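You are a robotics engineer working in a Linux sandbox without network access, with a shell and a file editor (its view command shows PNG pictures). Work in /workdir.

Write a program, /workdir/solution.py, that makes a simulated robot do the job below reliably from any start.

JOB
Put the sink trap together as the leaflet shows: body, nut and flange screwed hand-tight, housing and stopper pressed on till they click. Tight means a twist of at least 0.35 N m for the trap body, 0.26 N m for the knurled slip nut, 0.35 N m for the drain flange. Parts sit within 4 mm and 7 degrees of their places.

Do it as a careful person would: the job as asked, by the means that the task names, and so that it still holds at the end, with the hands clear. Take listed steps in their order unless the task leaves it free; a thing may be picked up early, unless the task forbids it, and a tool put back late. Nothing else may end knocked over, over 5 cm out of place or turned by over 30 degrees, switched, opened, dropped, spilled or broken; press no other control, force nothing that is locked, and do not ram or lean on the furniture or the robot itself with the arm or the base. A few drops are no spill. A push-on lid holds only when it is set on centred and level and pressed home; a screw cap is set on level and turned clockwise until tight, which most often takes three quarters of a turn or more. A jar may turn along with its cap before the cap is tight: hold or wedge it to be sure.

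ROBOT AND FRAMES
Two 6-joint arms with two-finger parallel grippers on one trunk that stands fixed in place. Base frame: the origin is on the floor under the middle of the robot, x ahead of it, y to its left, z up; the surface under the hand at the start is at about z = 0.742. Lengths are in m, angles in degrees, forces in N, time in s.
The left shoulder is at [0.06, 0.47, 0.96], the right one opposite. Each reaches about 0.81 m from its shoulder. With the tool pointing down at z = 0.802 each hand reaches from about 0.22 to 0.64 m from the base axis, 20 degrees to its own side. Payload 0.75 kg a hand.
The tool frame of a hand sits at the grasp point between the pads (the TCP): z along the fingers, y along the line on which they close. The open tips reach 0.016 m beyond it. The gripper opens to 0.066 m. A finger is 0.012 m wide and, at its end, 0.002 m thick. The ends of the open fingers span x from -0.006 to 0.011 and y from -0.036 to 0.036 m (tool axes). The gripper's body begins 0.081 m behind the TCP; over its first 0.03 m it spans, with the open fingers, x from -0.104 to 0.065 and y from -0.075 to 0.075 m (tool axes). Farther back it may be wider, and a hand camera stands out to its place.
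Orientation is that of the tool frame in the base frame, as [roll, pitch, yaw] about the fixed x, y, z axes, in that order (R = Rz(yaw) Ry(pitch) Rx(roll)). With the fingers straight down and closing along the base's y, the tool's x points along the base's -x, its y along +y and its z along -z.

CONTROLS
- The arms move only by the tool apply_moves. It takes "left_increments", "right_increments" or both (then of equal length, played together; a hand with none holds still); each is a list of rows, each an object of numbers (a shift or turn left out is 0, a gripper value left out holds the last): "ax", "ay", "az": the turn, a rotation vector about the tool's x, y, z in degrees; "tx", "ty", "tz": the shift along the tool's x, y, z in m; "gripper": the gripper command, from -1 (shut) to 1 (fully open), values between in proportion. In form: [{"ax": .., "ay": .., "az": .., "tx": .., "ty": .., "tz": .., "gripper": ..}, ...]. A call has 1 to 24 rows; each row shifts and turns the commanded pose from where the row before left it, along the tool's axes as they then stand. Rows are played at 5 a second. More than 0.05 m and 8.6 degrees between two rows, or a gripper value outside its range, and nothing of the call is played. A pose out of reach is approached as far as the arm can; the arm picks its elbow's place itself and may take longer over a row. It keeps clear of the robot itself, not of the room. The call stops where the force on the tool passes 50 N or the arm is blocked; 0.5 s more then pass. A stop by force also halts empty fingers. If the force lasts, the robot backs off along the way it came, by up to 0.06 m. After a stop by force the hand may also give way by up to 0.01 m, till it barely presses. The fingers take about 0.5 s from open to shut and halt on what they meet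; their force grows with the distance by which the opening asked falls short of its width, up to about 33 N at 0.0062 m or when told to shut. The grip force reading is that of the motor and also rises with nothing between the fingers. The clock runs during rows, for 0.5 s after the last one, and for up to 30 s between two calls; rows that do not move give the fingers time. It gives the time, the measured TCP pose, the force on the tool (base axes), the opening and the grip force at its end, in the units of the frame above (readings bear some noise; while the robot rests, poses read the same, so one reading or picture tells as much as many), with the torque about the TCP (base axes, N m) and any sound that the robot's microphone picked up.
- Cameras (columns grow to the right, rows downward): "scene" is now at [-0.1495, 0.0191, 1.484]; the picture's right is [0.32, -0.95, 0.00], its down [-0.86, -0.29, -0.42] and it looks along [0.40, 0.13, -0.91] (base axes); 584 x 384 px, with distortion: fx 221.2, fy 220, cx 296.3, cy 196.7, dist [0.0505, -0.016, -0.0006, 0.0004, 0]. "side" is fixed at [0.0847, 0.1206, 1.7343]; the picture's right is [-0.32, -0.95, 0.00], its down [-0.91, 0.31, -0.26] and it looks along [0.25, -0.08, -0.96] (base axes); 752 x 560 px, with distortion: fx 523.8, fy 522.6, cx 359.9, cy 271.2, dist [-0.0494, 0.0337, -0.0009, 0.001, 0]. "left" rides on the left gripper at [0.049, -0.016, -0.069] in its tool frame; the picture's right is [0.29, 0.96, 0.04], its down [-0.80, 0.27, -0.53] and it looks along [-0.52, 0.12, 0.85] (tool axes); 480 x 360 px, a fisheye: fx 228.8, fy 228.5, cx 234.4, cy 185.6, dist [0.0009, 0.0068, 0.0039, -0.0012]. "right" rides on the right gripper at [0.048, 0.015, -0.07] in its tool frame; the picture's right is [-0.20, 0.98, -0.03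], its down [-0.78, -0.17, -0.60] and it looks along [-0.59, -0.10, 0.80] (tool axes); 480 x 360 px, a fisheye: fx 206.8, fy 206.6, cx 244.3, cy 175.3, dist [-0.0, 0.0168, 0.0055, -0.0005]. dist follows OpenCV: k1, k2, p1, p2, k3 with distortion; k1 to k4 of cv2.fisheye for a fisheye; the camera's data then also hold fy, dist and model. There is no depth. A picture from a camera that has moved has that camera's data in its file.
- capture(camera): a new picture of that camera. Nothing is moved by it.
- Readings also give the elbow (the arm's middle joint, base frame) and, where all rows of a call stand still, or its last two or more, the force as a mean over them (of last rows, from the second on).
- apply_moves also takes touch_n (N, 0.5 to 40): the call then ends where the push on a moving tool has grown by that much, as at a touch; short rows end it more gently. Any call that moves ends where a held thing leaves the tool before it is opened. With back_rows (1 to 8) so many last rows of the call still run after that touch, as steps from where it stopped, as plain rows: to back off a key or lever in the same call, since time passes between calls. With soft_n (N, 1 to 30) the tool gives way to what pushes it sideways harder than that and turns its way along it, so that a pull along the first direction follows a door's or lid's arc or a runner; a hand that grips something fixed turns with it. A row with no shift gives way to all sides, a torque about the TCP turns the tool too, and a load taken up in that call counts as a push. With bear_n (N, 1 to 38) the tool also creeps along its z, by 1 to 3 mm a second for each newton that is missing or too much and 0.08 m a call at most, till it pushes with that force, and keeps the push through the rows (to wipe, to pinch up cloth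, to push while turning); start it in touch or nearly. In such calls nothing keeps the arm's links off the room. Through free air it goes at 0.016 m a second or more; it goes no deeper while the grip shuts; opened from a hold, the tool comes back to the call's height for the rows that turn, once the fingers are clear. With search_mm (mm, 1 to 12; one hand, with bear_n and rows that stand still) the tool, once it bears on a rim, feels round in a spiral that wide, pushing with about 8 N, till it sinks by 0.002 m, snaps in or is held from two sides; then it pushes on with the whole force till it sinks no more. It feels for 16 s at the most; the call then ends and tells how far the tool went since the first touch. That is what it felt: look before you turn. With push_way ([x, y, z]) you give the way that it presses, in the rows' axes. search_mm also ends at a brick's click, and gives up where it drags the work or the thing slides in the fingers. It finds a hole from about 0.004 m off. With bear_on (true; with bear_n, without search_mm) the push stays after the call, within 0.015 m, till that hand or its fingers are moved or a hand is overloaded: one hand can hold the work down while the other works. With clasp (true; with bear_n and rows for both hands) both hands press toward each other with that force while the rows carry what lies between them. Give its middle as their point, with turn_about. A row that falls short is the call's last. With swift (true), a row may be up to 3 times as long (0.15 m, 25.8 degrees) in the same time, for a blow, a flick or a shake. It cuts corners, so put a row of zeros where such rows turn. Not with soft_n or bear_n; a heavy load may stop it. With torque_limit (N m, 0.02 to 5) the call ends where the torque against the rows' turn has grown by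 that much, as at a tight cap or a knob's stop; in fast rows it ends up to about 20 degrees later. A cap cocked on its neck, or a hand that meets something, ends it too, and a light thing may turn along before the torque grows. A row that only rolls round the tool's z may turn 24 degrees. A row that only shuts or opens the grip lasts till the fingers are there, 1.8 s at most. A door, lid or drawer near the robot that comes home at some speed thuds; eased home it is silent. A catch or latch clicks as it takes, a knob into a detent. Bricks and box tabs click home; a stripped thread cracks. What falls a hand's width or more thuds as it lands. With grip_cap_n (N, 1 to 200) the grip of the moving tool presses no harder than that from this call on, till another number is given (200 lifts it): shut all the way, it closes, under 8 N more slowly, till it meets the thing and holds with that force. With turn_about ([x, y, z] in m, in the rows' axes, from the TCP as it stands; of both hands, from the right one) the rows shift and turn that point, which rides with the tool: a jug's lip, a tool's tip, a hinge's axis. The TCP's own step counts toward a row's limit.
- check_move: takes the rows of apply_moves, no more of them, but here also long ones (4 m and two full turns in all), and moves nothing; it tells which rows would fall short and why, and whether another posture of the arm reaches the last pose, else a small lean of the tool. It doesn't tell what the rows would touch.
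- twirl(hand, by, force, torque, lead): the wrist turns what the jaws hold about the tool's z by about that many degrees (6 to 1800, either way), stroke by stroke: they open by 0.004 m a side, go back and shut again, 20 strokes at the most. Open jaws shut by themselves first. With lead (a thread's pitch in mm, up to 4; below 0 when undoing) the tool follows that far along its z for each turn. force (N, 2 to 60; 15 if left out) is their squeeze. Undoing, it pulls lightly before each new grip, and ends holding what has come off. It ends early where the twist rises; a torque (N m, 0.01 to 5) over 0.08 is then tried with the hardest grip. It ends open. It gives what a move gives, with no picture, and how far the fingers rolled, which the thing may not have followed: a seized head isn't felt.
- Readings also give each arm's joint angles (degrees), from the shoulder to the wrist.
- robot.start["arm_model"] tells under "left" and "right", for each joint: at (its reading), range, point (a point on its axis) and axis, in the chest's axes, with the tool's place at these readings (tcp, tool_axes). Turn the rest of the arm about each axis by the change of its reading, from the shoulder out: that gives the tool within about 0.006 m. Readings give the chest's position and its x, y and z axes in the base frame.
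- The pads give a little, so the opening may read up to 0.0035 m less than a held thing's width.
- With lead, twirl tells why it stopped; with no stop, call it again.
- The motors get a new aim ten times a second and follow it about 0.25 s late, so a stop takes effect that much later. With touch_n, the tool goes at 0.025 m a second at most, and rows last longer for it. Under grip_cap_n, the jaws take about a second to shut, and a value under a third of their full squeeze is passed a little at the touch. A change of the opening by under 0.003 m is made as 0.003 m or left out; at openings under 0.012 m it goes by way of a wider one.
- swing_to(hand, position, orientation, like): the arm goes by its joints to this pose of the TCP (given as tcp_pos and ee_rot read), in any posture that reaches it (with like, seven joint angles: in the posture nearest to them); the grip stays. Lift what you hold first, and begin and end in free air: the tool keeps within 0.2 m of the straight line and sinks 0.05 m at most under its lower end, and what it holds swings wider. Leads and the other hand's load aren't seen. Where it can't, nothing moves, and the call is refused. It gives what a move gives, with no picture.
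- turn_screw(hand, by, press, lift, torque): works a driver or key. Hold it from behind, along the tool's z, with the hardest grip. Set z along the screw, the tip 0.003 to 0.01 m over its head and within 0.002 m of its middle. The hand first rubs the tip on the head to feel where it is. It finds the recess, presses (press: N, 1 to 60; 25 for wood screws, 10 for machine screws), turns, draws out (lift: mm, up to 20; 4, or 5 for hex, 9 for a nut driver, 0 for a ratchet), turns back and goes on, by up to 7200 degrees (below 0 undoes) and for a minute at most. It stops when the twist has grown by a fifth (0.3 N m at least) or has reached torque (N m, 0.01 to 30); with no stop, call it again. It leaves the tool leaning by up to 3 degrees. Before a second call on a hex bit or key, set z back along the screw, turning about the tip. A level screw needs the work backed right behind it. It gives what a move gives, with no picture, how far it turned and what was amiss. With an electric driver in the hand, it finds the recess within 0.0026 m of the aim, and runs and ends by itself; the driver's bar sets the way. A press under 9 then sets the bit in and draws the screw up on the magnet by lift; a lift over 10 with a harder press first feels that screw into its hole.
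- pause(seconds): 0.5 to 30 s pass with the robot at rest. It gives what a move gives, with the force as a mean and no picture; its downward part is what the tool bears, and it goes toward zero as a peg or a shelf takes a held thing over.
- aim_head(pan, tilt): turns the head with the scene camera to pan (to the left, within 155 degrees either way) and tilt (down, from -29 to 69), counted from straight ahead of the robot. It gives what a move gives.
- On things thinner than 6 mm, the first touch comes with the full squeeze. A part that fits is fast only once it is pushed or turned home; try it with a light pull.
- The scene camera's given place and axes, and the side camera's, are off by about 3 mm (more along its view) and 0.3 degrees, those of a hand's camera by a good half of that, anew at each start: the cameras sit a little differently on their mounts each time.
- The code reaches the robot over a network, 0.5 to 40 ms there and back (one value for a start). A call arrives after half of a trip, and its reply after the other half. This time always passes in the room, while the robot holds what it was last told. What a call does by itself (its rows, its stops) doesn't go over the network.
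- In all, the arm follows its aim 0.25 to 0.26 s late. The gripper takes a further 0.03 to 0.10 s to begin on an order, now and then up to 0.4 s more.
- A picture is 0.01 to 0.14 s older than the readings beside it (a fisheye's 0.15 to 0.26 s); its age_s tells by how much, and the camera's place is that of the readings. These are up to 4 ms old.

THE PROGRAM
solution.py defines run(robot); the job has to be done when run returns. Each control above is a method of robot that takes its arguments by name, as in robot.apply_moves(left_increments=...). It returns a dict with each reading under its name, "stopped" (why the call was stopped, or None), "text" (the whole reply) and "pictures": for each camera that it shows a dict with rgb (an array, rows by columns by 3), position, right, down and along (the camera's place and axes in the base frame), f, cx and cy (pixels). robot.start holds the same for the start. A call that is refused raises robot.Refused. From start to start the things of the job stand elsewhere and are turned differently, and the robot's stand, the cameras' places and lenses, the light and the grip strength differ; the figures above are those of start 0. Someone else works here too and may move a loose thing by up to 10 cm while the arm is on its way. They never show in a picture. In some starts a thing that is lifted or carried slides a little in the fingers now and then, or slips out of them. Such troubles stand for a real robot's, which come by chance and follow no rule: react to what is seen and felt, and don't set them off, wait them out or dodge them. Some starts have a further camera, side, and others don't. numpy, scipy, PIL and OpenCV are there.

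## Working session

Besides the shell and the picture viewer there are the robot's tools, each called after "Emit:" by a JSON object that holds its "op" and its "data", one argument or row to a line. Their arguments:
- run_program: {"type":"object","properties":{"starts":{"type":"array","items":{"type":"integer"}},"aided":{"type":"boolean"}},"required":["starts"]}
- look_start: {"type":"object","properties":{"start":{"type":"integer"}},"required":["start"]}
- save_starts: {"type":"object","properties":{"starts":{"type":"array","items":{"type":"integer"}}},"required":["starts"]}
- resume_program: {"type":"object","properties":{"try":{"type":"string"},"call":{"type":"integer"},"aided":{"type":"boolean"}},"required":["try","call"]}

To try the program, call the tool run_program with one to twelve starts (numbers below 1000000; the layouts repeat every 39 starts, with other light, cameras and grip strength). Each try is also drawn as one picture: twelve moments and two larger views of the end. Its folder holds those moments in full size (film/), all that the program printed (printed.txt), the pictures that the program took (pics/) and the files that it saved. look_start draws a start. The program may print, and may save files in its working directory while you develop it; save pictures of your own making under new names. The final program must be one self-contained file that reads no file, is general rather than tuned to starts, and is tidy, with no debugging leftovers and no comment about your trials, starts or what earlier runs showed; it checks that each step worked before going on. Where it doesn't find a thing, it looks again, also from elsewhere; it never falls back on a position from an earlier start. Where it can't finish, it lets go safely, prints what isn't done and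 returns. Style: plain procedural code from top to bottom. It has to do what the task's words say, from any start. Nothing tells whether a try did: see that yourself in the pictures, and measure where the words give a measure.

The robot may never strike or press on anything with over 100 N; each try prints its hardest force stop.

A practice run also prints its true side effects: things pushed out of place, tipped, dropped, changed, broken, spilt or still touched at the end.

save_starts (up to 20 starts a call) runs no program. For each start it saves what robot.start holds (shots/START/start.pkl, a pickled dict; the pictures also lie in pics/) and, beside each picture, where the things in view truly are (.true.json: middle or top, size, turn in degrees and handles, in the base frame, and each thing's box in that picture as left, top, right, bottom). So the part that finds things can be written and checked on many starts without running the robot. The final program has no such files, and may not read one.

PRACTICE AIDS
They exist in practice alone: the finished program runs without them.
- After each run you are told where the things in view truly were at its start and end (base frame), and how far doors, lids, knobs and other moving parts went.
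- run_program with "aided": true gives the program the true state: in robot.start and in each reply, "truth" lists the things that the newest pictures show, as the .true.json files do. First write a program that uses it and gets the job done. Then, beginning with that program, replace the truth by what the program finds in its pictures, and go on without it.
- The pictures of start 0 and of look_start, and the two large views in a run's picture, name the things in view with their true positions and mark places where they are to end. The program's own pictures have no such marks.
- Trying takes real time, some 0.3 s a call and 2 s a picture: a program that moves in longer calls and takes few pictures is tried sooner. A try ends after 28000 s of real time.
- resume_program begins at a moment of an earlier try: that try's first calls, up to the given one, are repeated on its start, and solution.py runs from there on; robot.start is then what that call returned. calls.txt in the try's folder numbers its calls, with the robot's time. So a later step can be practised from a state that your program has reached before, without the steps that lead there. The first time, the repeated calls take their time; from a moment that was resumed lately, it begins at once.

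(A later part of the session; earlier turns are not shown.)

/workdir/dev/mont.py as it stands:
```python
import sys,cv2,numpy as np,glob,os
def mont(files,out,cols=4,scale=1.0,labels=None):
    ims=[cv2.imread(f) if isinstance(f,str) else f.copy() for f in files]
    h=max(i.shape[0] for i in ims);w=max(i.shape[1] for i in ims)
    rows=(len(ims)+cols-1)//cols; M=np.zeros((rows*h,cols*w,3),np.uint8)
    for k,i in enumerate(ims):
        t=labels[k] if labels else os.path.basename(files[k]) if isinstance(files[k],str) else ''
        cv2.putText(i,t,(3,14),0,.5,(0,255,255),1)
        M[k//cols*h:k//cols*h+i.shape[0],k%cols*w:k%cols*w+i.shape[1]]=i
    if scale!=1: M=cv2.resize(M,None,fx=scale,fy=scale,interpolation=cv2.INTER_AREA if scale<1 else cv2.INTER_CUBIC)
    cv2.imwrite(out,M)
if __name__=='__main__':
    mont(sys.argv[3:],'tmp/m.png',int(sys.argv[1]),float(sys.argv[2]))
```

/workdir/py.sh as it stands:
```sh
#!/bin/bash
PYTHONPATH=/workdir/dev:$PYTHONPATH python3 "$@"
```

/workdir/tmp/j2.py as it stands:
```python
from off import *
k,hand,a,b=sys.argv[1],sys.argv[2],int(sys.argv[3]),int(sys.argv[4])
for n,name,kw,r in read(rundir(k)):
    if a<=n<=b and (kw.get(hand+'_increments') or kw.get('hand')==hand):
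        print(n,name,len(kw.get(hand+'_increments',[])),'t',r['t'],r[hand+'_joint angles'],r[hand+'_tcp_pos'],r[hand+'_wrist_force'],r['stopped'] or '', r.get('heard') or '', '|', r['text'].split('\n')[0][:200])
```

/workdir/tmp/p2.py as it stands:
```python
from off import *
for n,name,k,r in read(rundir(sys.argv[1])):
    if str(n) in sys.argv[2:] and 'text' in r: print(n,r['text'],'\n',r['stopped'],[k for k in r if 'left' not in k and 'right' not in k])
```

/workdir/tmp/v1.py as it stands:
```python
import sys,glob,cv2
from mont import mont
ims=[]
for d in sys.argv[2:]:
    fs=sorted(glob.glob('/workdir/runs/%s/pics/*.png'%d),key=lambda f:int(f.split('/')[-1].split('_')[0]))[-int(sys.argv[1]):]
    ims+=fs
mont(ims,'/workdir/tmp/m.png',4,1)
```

```bash
cd /workdir && ./py.sh tmp/p2.py 33_10 468 | cut -c1-400 | head -40; ./py.sh tmp/j2.py 33_5 right 400 404;  ./py.sh tmp/j2.py 33_5 right 448 466;  ./py.sh tmp/j2.py 33_5 left 420 466; ./py.sh tmp/j2.py 33_10 left 448 467; ./py.sh tmp/v1.py 6 033_start5
```

```text
468 t: 526.6
left_tcp_pos: [0.3504, 0.0453, 0.8968]
left_ee_rot: [-177.1, -1.3, -82.3]
left_wrist_force: [3.8, -4.9, -1.2]
left_moment: [0.1, 0.06, 0.02]
left_finger_gap: 0.066
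left_gripper_force: 0.0
left_joint angles: [56.4, 33.9, 0.0, 71.4, -2.2, 72.2, 154.7]
left_elbow: [0.1801, 0.289, 1.1762]
right_tcp_pos: [0.4958, -0.1311, 0.8665]
right_ee_rot: [-178.4, 49.4, -141.9]
right_wrist_force: [0.0, 0.5, -2.7]
right_moment: [-0.03, -0.12, -0.04]
right_finger_gap: 0.066
right_gripper_force: 0.0
right_joint angles: [38.6, 25.8, 0.0, 108.0, 32.7, -3.7, -32.4]
right_elbow: [0.204, -0.3549, 1.2041]
right hand out of reach, approached as far as the arm can: row 13 (row 13: the arm can't take that pose from this posture; short by 0.015 m and 3.0 degrees)
right joints allow a turn about the tool's z of: [230.0, -140.0]
chest position: [0.0, -0.0, 0.96]
chest axes: [[1.0, 0.0, 0.0], [0.0, 1.0, 0.0], [0.0, 0.0, 1.0]]
head pan, tilt: [29.9, 62.3] 
 None ['stopped', 'text', 't', 'chest position', 'chest axes', 'head pan, tilt', 'truth', 'pictures']
400 apply_moves 1 t 438.1 [53.5, 26.7, 0.0, 96.0, 3.2, 57.1, -155.3] [0.3149, -0.1101, 0.8396] [0.2, 1.0, 2.5]   | t: 438.1
401 apply_moves 1 t 438.8 [53.4, 27.1, 0.0, 96.1, 3.2, 56.8, -155.4] [0.3151, -0.1101, 0.8363] [-1.1, -0.1, 0.5]   | t: 438.8
402 apply_moves 1 t 440.2 [53.3, 27.0, 0.0, 95.9, 3.3, 56.9, -155.5] [0.3164, -0.1098, 0.8378] [-1.3, -1.6, 4.3]   | t: 440.2
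403 apply_moves 12 t 443.2 [53.3, 21.7, 0.0, 91.9, 3.2, 66.9, -155.2] [0.3146, -0.1116, 0.897] [-1.0, 1.0, -6.0]   | t: 443.2
448 apply_moves 1 t 489.2 [52.2, 21.7, 0.0, 91.5, 2.6, 66.8, -3.9] [0.3242, -0.1155, 0.8993] [5.4, 2.4, -5.8]   | t: 489.2
449 apply_moves 4 t 490.5 [52.2, 21.7, 0.0, 91.5, 2.6, 66.9, -3.9] [0.3242, -0.1157, 0.8993] [0.8, -0.5, -4.8]   | t: 490.5
452 apply_moves 7 t 498.1 [53.4, 24.9, 0.0, 93.5, 3.0, 62.4, -3.9] [0.3158, -0.1097, 0.8649] [0.3, -0.5, -2.6]   | t: 498.1
453 apply_moves 4 t 499.4 [53.5, 25.9, 0.0, 94.8, 3.0, 59.9, -3.9] [0.3151, -0.1099, 0.8513] [-0.2, -1.0, -2.0]   | t: 499.4
454 apply_moves 1 t 500.1 [53.5, 26.0, 0.0, 95.1, 3.0, 59.4, -4.1] [0.3148, -0.1107, 0.8491] [0.4, -0.9, -1.5]   | t: 500.1
455 apply_moves 1 t 500.8 [53.3, 26.5, 0.0, 95.1, 3.0, 59.2, -4.2] [0.3156, -0.1115, 0.8451] [-1.2, -0.9, -2.1]   | t: 500.8
456 apply_moves 1 t 501.6 [53.3, 26.8, 0.0, 95.1, 3.0, 59.0, -4.0] [0.3158, -0.1114, 0.8432] [-1.0, -0.2, -2.5]   | t: 501.6
457 apply_moves 1 t 502.3 [53.4, 27.0, 0.0, 95.1, 3.0, 58.8, -3.8] [0.3155, -0.1111, 0.8412] [-0.6, -1.4, -3.4]   | t: 502.3
458 apply_moves 1 t 503.0 [53.4, 27.0, 0.0, 95.1, 3.0, 58.8, -3.7] [0.3154, -0.1111, 0.841] [-1.6, -2.6, 1.9]   | t: 503.0
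459 apply_moves 1 t 503.7 [53.4, 27.1, 0.0, 95.0, 3.0, 58.7, -3.6] [0.3158, -0.1101, 0.8411] [-2.1, -3.3, 4.9]   | t: 503.7
460 apply_moves 1 t 504.6 [53.5, 27.3, 0.0, 94.9, 3.0, 58.4, -3.6] [0.3158, -0.1089, 0.8396] [-1.7, -2.5, 0.8]   | t: 504.6
461 apply_moves 7 t 506.6 [53.6, 24.4, 0.0, 93.0, 3.1, 63.4, -3.2] [0.3147, -0.1086, 0.871] [0.4, 0.7, -1.4]   | t: 506.6
462 apply_moves 1 t 507.5 [53.6, 24.4, 0.0, 92.9, 2.9, 63.4, -2.9] [0.315, -0.1082, 0.8714] [0.1, 0.9, -2.8]   | t: 507.5
463 apply_moves 9 t 509.8 [53.5, 23.9, 0.0, 92.7, 3.1, 63.7, 25.2] [0.3159, -0.1081, 0.8759] [1.5, 3.1, -1.2]   | t: 509.8
465 apply_moves 8 t 512.0 [53.5, 23.7, 0.0, 92.7, 3.1, 63.6, -154.1] [0.3159, -0.1073, 0.8774] [0.3, 1.7, -0.9]   | t: 512.0
420 apply_moves 1 t 463.2 [67.1, 52.6, 0.0, 97.2, 2.4, -53.1, 1.7] [0.309, -0.1019, 0.8129] [-1.0, 2.6, 1.9]   | t: 463.2
421 apply_moves 1 t 464.6 [67.1, 52.6, 0.0, 97.2, 1.9, -53.0, 1.9] [0.3072, -0.1025, 0.8117] [-2.4, 3.2, 2.8]   | t: 464.6
422 apply_moves 4 t 465.9 [66.6, 51.3, 0.0, 95.2, 2.2, -45.4, 0.6] [0.3163, -0.1089, 0.8125] [-4.0, 1.4, 4.2]   | t: 465.9
450 apply_moves 1 t 491.4 [65.6, 51.2, 0.0, 95.0, 2.4, -44.4, 0.7] [0.3271, -0.1045, 0.8111] [-0.9, 0.3, -0.5]   | t: 491.4
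451 apply_moves 21 t 496.1 [64.7, 36.8, 0.0, 125.0, 3.2, -54.9, 1.1] [0.2867, 0.0108, 0.8219] [1.0, -2.9, -2.7]   | t: 496.1
448 apply_moves 4 t 494.4 [55.1, 32.6, 0.0, 67.6, -2.3, 78.8, 80.7] [0.3588, 0.0559, 0.9283] [2.7, -3.9, -5.5]   | t: 494.4
451 apply_moves 9 t 502.8 [56.2, 34.9, 0.0, 72.8, -2.3, 70.9, 81.3] [0.3507, 0.0494, 0.8808] [-0.1, 0.0, -2.6]   | t: 502.8
452 apply_moves 4 t 504.2 [56.2, 35.9, 0.0, 74.5, -2.3, 68.4, 80.5] [0.3504, 0.0506, 0.8641] [-0.5, 0.4, -3.5]   | t: 504.2
453 apply_moves 1 t 504.9 [56.1, 36.0, 0.0, 74.5, -2.3, 68.1, 80.4] [0.3508, 0.0507, 0.863] [-0.2, -0.4, -2.9]   | t: 504.9
454 apply_moves 1 t 505.7 [56.0, 36.3, 0.0, 74.5, -2.3, 68.1, 80.4] [0.3511, 0.0513, 0.86] [-1.2, 1.4, -2.7]   | t: 505.7
455 apply_moves 1 t 506.4 [56.0, 36.4, 0.0, 74.5, -2.3, 67.9, 80.4] [0.3517, 0.0509, 0.8597] [-0.3, 0.7, -2.8]   | t: 506.4
456 apply_moves 1 t 507.2 [56.0, 36.4, 0.0, 74.5, -2.3, 67.8, 80.4] [0.3517, 0.0508, 0.8597] [-1.0, 1.8, -0.7]   | t: 507.2
457 apply_moves 1 t 507.9 [56.0, 36.4, 0.0, 74.5, -2.4, 67.7, 80.4] [0.3527, 0.0505, 0.8595] [-0.4, 1.9, 2.2]   | t: 507.9
458 apply_moves 1 t 508.6 [55.9, 36.5, 0.0, 74.5, -2.4, 67.5, 80.4] [0.353, 0.0505, 0.8593] [-0.4, 3.5, 3.5]   | t: 508.6
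459 apply_moves 1 t 509.4 [55.9, 36.5, 0.0, 74.5, -2.5, 67.3, 80.5] [0.3537, 0.05, 0.8588] [-0.3, 3.7, 5.3]   | t: 509.4
460 apply_moves 1 t 510.7 [56.5, 36.7, 0.0, 74.5, -2.5, 66.7, 80.9] [0.351, 0.046, 0.8575] [0.5, 0.7, 2.0]   | t: 510.7
461 apply_moves 7 t 512.7 [56.4, 34.3, 0.0, 72.8, -2.4, 71.0, 80.8] [0.3499, 0.0478, 0.8871] [0.8, -0.8, -1.5]   | t: 512.7
462 apply_moves 1 t 513.6 [56.5, 34.3, 0.0, 72.6, -2.6, 71.2, 80.8] [0.3501, 0.0483, 0.8877] [1.0, -0.5, -1.7]   | t: 513.6
463 apply_moves 24 t 519.0 [56.4, 34.0, 0.0, 71.4, -2.2, 72.2, -24.9] [0.3504, 0.0454, 0.8964] [3.3, -5.6, 0.3]   | t: 519.0
464 apply_moves 1 t 519.8 [56.4, 34.0, 0.0, 71.4, -2.2, 72.2, -24.9] [0.3504, 0.0454, 0.8965] [3.3, -5.7, -0.8]   | t: 519.8
466 apply_moves 8 t 522.0 [56.4, 33.9, 0.0, 71.4, -2.2, 72.2, 154.7] [0.3503, 0.0455, 0.8966] [3.5, -5.6, -0.5]   | t: 522.0
```

View /workdir/tmp/m.png

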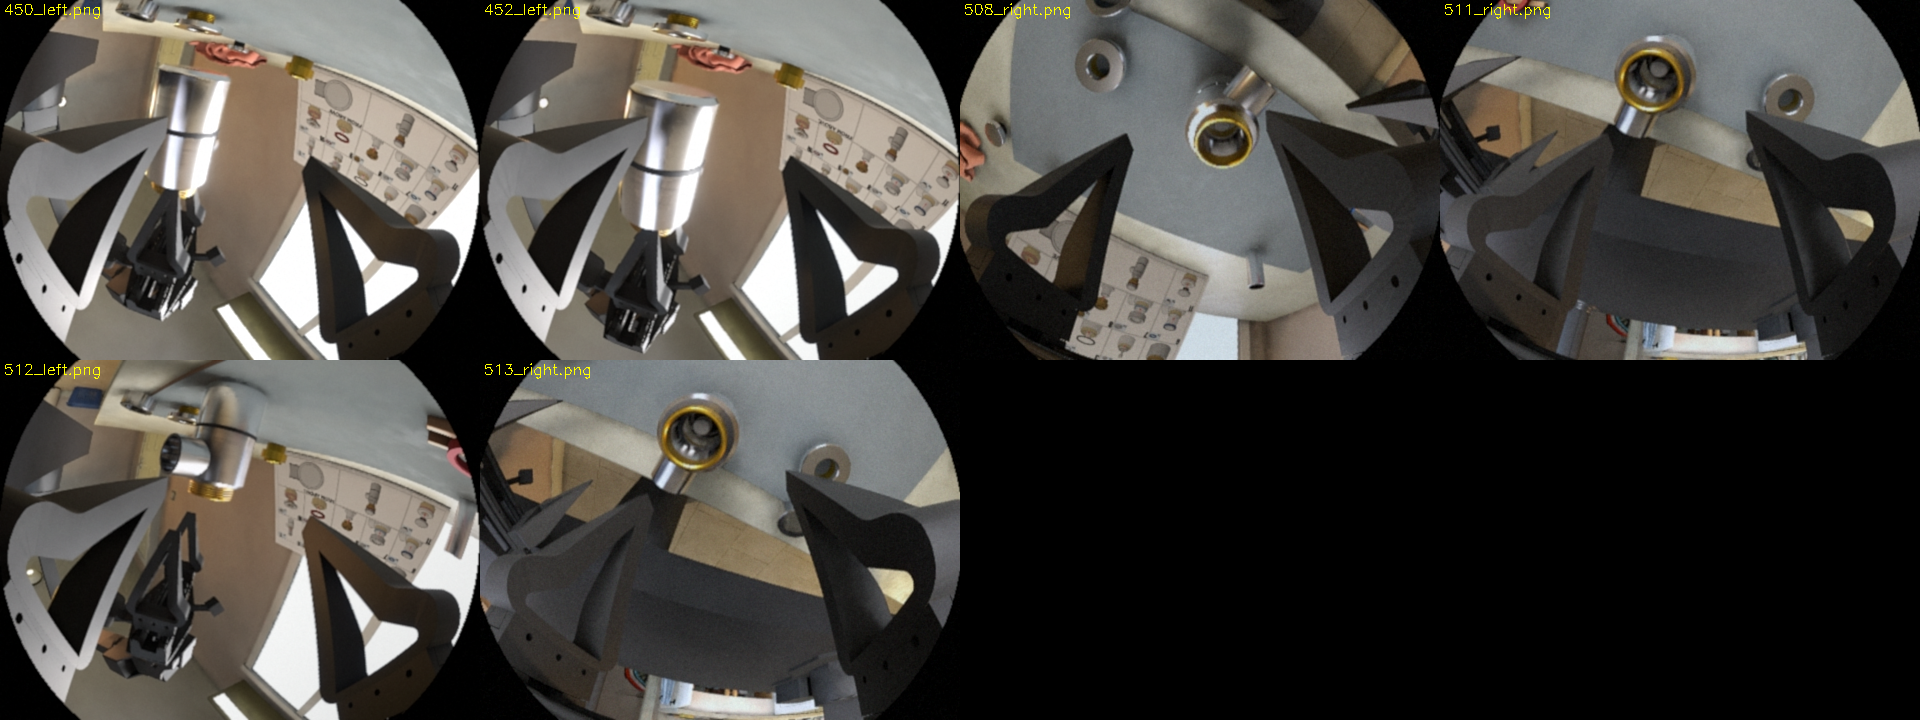

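```bash
cd /workdir && wc -l src/*.py dev/*.py && cat src/00_head.py src/10_math.py src/20_arm.py
```

```text
    14 src/00_head.py
    73 src/10_math.py
   199 src/20_arm.py
    58 src/30_cam.py
   152 src/35_calib.py
   197 src/40_parts.py
    31 src/50_survey.py
    12 src/55_find.py
   159 src/60_moves.py
   101 src/70_look.py
   142 src/75_grasp.py
   274 src/80_build.py
    36 dev/ba.py
    38 dev/cam.py
    21 dev/cmds.py
     4 dev/ed.py
    68 dev/harn.py
    67 dev/harness.py
    54 dev/kin0.py
  1412 dev/lib.py
    27 dev/logger.py
    18 dev/looks.py
    13 dev/mont.py
    54 dev/off.py
    14 dev/plot.py
  3238 total
"""Put the sink trap together with two soft arms and the cameras on their hands."""
from types import SimpleNamespace as Record

import cv2
import numpy as np
from scipy import sparse
from scipy.optimize import linear_sum_assignment
from scipy.sparse.csgraph import connected_components
from scipy.spatial import KDTree
from scipy.spatial.transform import Rotation

MM = 0.001
DEG = np.pi / 180
UP = np.array([0.0, 0.0, 1.0])


# ---------------------------------------------------------------- poses

def unit(v):
    v = np.asarray(v, float)
    return v / (np.linalg.norm(v, axis=-1, keepdims=True) + 1e-12)


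def length(v):
    return np.linalg.norm(v, axis=-1)


def turn(vector):
    return Rotation.from_rotvec(vector).as_matrix()


def turn_vector(matrix):
    return Rotation.from_matrix(matrix).as_rotvec()


def about(axis, angle):
    """Rotation about x (0), y (1) or z (2)."""
    i, j = (axis + 1) % 3, (axis + 2) % 3
    matrix = np.eye(3)
    matrix[i, i] = matrix[j, j] = np.cos(angle)
    matrix[j, i] = np.sin(angle)
    matrix[i, j] = -matrix[j, i]
    return matrix


def angle_between(a, b):
    return np.arctan2(length(np.cross(a, b)), np.dot(a, b))


def turn_onto(a, b):
    """The shortest rotation that takes direction a to direction b."""
    return turn(unit(np.cross(a, b)) * angle_between(a, b))


def wrap(angle):
    return (angle + np.pi) % (2 * np.pi) - np.pi


def heading(angle):
    return np.array([np.cos(angle), np.sin(angle), 0.0])


def pose(rotation, position):
    matrix = np.eye(4)
    matrix[:3, :3], matrix[:3, 3] = rotation, position
    return matrix


def inverse(frame):
    return pose(frame[:3, :3].T, -frame[:3, :3].T @ frame[:3, 3])


def apply(frame, points):
    return np.asarray(points) @ frame[:3, :3].T + frame[:3, 3]


def shifted(frame, shift):
    return pose(frame[:3, :3], frame[:3, 3] + shift)


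def swung(frame, rotation, centre):
    """The frame after a rotation about a point."""
    return pose(rotation, centre - rotation @ centre) @ frame


def cross_matrix(v):
    return np.cross(np.eye(3), v[..., None, :])


# ---------------------------------------------------------------- arms

TOOL_IN_LINK = np.array([[0.0, 0, 1], [0, 1, 0], [-1, 0, 0]])
OPEN = 66 * MM
STIFFNESS = np.array([43, 200, 200, 78, 37, 10.4])


def make_arm(start, name):
    """Link lengths from the robot's own model; joint angles are counted right-handed on both arms."""
    model = start["arm_model"][name]
    point = np.array(model["point"])
    upper = point[3] - point[1]
    mirror = np.sign(model["axis"][0][2])
    return Record(
        name=name, shoulder=point[1] + start["chest position"], upper=length(upper),
        crank=angle_between(UP, upper) - model["at"][1] * DEG, fore=length(point[5] - point[3]),
        hand=length(model["tcp"] - point[5]), sign=np.array([mirror, 1, 1, mirror, 1, mirror]),
        limits=np.delete(model["range"], 2, 0) * DEG, mount=None, lens=None, errors=np.zeros(15),
        read=None, aim=None, gap=OPEN, force=None, moment=None, holds=None,
        side=np.zeros(6), bias=np.zeros(6), play=np.zeros(6))


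def chain(arm, q):
    """Tool pose, joint axes and points on them, for true joint angles."""
    waist = about(2, q[0])
    elbow = arm.shoulder + arm.upper * (waist @ about(1, q[1] + arm.crank))[:, 2]
    fore = waist @ about(1, q[1] + q[2] - np.pi / 2) @ about(0, q[3])
    wrist = elbow + arm.fore * fore[:, 0]
    link = fore @ about(1, q[4]) @ about(0, q[5])
    axes = np.array([UP, waist[:, 1], waist[:, 1], fore[:, 0], fore[:, 1], link[:, 0]])
    points = np.array([arm.shoulder, arm.shoulder, elbow, wrist, wrist, wrist])
    return pose(link @ TOOL_IN_LINK, wrist + arm.hand * link[:, 0]), axes, points


def jacobian(arm, q, point):
    """Shift of a point that rides on the tool, and the tool's turn, for each joint."""
    _, axes, points = chain(arm, q)
    return np.vstack([np.cross(axes, point - points).T, axes.T])


def solve(arm, tool, near=None, margin=True):
    """True joint angles for a tool pose, or None where the arm can't take it with room to spare."""
    reach = tool[:3, 3] - arm.hand * tool[:3, 2] - arm.shoulder
    span = length(reach)
    if not 0.15 < span < arm.upper + arm.fore - 0.008 * margin:
        return None
    waist = np.arctan2(reach[1], reach[0])
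    slope = np.arccos(reach[2] / span)
    upper = slope - np.arccos((arm.upper ** 2 + span ** 2 - arm.fore ** 2) / (2 * arm.upper * span))
    fore = slope + np.arccos((arm.fore ** 2 + span ** 2 - arm.upper ** 2) / (2 * arm.fore * span))
    wrist = (about(2, waist) @ about(1, fore - np.pi / 2)).T @ tool[:3, :3] @ TOOL_IN_LINK.T
    options = []
    for flip in (1, -1):
        q = np.array([waist, upper - arm.crank, fore - upper + arm.crank,
                      np.arctan2(flip * wrist[1, 0], -flip * wrist[2, 0]),
                      flip * np.arccos(np.clip(wrist[0, 0], -1, 1)),
                      np.arctan2(flip * wrist[0, 1], flip * wrist[0, 2])])
        options.append((abs(q[3] - (0 if near is None else near[3])), flip, q))
    q = min(options)[2]
    motor = q - arm.errors[:6]
    inside = np.all((motor > arm.limits[:, 0] + 3 * DEG) & (motor < arm.limits[:, 1] - 3 * DEG))
    return q if inside or not margin else None


def levers(arm, q):
    """How far the arm's weight hangs out from the shoulder, the elbow and the wrist."""
    hand = arm.hand * (np.sin(q[1] + q[2]) * np.cos(q[4]) + np.cos(q[1] + q[2]) * np.sin(q[4]) * np.cos(q[3]))
    fore = arm.fore * np.sin(q[1] + q[2]) + 0.35 * hand
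    return np.array([0, 1.6 * arm.upper * np.sin(q[1] + arm.crank) + fore, fore, 0, hand, 0])


def joint_errors(arm, q):
    """Matrix from the joints' zero errors and the links' bending to true minus read angles."""
    return np.hstack([np.eye(6), np.diag(levers(arm, q))[:, [1, 2, 4]]])


def true_angles(arm, read=None):
    read = arm.read if read is None else read
    return read + joint_errors(arm, read) @ arm.errors[:9]


def tool_pose(arm, read=None):
    return chain(arm, true_angles(arm, read))[0]


def read_pose(reply, name):
    return pose(Rotation.from_euler("xyz", reply[name + "_ee_rot"], degrees=True).as_matrix(),
                reply[name + "_tcp_pos"])


def take_readings(job, reply):
    """Keep what a reply tells. The tool's position sharpens the coarser joint readings."""
    job.reply = reply
    job.heard += str(reply.get("heard") or "")
    for arm in job.arms:
        q = np.delete(reply[arm.name + "_joint angles"], 2) * DEG * arm.sign
        tool, told = chain(arm, q)[0], read_pose(reply, arm.name)
        weight = np.repeat([15.0, 1.0], 3)
        miss = np.r_[told[:3, 3] - tool[:3, 3], turn_vector(told[:3, :3] @ tool[:3, :3].T)] * weight
        slope = jacobian(arm, q, tool[:3, 3]) * weight[:, None]
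        arm.read = q + np.linalg.solve(slope.T @ slope + np.eye(6), slope.T @ miss)
        arm.gap = reply[arm.name + "_finger_gap"]
        arm.force = np.array(reply.get(arm.name + "_mean force", reply[arm.name + "_wrist_force"]))
        arm.moment = np.array(reply[arm.name + "_moment"])
    return reply


def friction(arm, q):
    """How far a motor's aim gets ahead before the joint moves."""
    return (np.array([0.12, 0, 0.3, 0.1, 0.12, 0.2]) + levers(arm, q) * [0, 1.3, 0, 0, 0, 0]) * DEG + arm.play


def lead(arm, q):
    """How far the motors' aim must lie beyond the true angles q, against sag and friction."""
    sag = levers(arm, q) * [0, 1.8, 1.8, 0, 1.0, 0] * DEG
    return arm.side * friction(arm, q) - sag + arm.bias - joint_errors(arm, q) @ arm.errors[:9]


def rows_between(arm, first, last):
    """Rows that take the commanded pose from one set of motor aims to the next."""
    step = inverse(chain(arm, first)[0]) @ chain(arm, last)[0]
    spin = turn_vector(step[:3, :3]) / DEG
    if length(step[:3, 3]) > 0.048 or length(spin) > 8.5:
        middle = (first + last) / 2
        return rows_between(arm, first, middle) + rows_between(arm, middle, last)
    return [dict(zip(("tx", "ty", "tz", "ax", "ay", "az"), np.r_[step[:3, 3], spin].tolist()))]


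def learn_lag(arm, goal):
    """Adapt the sag and friction figures to where a free move has ended."""
    miss = np.clip(goal - true_angles(arm), -DEG, DEG) * (abs(arm.side) > 0.99)
    arm.bias += 0.4 * miss
    arm.play = np.clip(arm.play + 0.15 * miss * arm.side, -0.1 * DEG * np.array([1, 4, 3, 1, 1, 1]), 0.6 * DEG)


def play(job, arm, rows, **options):
    """Play rows. A stop leaves the motors' aim where the arm has got to."""
    for k in range(0, len(rows), 24):
        reply = take_readings(job, job.robot.apply_moves(**{arm.name + "_increments": rows[k:k + 24]}, **options))
        if reply["stopped"]:
            arm.aim = arm.read
            raise RuntimeError("the %s arm was stopped: %s" % (arm.name, reply["stopped"]))


def drive(job, arm, aims, rest=0):
    """Take the motors through a list of aims."""
    rows = [row for one, two in zip([arm.aim] + aims, aims) for row in rows_between(arm, one, two)]
    play(job, arm, rows + [{"tz": 0.0}] * rest)
    arm.aim = aims[-1]


def roll(job, arm, angle, pace):
    """Turn the hand about its own axis, by at most pace a row."""
    count = int(abs(angle) / pace) + 1
    play(job, arm, [{"az": float(angle / DEG / count)}] * count)
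    arm.aim = arm.aim + angle * np.eye(6)[5]


def follow(job, arm, path, free=True):
    """Run through true joint angles, one a row."""
    aims, before = [], true_angles(arm)
    for q in path:
        arm.side = np.clip(arm.side + (q - before) / (0.08 * DEG), -1, 1)
        aims.append(q + lead(arm, q))
        before = q
    drive(job, arm, aims, rest=1)
    if free:
        learn_lag(arm, before)


def creep(job, arm, point, ahead, aside):
    """Move a point that rides on the tool ahead, and aside as far as neither shoulder nor elbow has to turn
    back. The commanded orientation stays as it is, since small turns are carried out in jerks."""
    q = true_angles(arm)
    slope = jacobian(arm, q, point)
    if abs(aside @ unit(slope[:3, 0])) > 0.15 * MM:
        side = np.sign(aside @ slope[:3, 0])
        aside = aside + 0.8 * (side - arm.side[0]) * friction(arm, q)[0] * slope[:3, 0]
        arm.side[0] = side
    along, across = np.linalg.solve(slope, np.c_[np.r_[ahead, 0, 0, 0], np.r_[aside, 0, 0, 0]]).T
    across[[1, 2, 4]] /= max(1, *(-across * arm.side / np.maximum(along * arm.side, 1e-9))[1:3])
    drive(job, arm, [solve(arm, shifted(chain(arm, arm.aim)[0], slope[:3] @ (along + across)), arm.aim, margin=False)])


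def swing(job, arm, q):
    """Go to joint angles by the robot's own joint move; this also makes the motors' aim known."""
    arm.side = np.clip(arm.side + (q - true_angles(arm)) / (0.08 * DEG), -1, 1)
    aim = q + lead(arm, q)
    tool = chain(arm, aim)[0]
    take_readings(job, job.robot.swing_to(
        hand=arm.name, position=tool[:3, 3].tolist(), like=np.insert(aim * arm.sign / DEG, 2, 0).tolist(),
        orientation=Rotation.from_matrix(tool[:3, :3]).as_euler("xyz", degrees=True).tolist()))
    arm.aim = aim


def set_fingers(job, arm, gap):
    play(job, arm, [{"gripper": float(np.clip(2 * gap / OPEN - 1, -1, 1))}])
```

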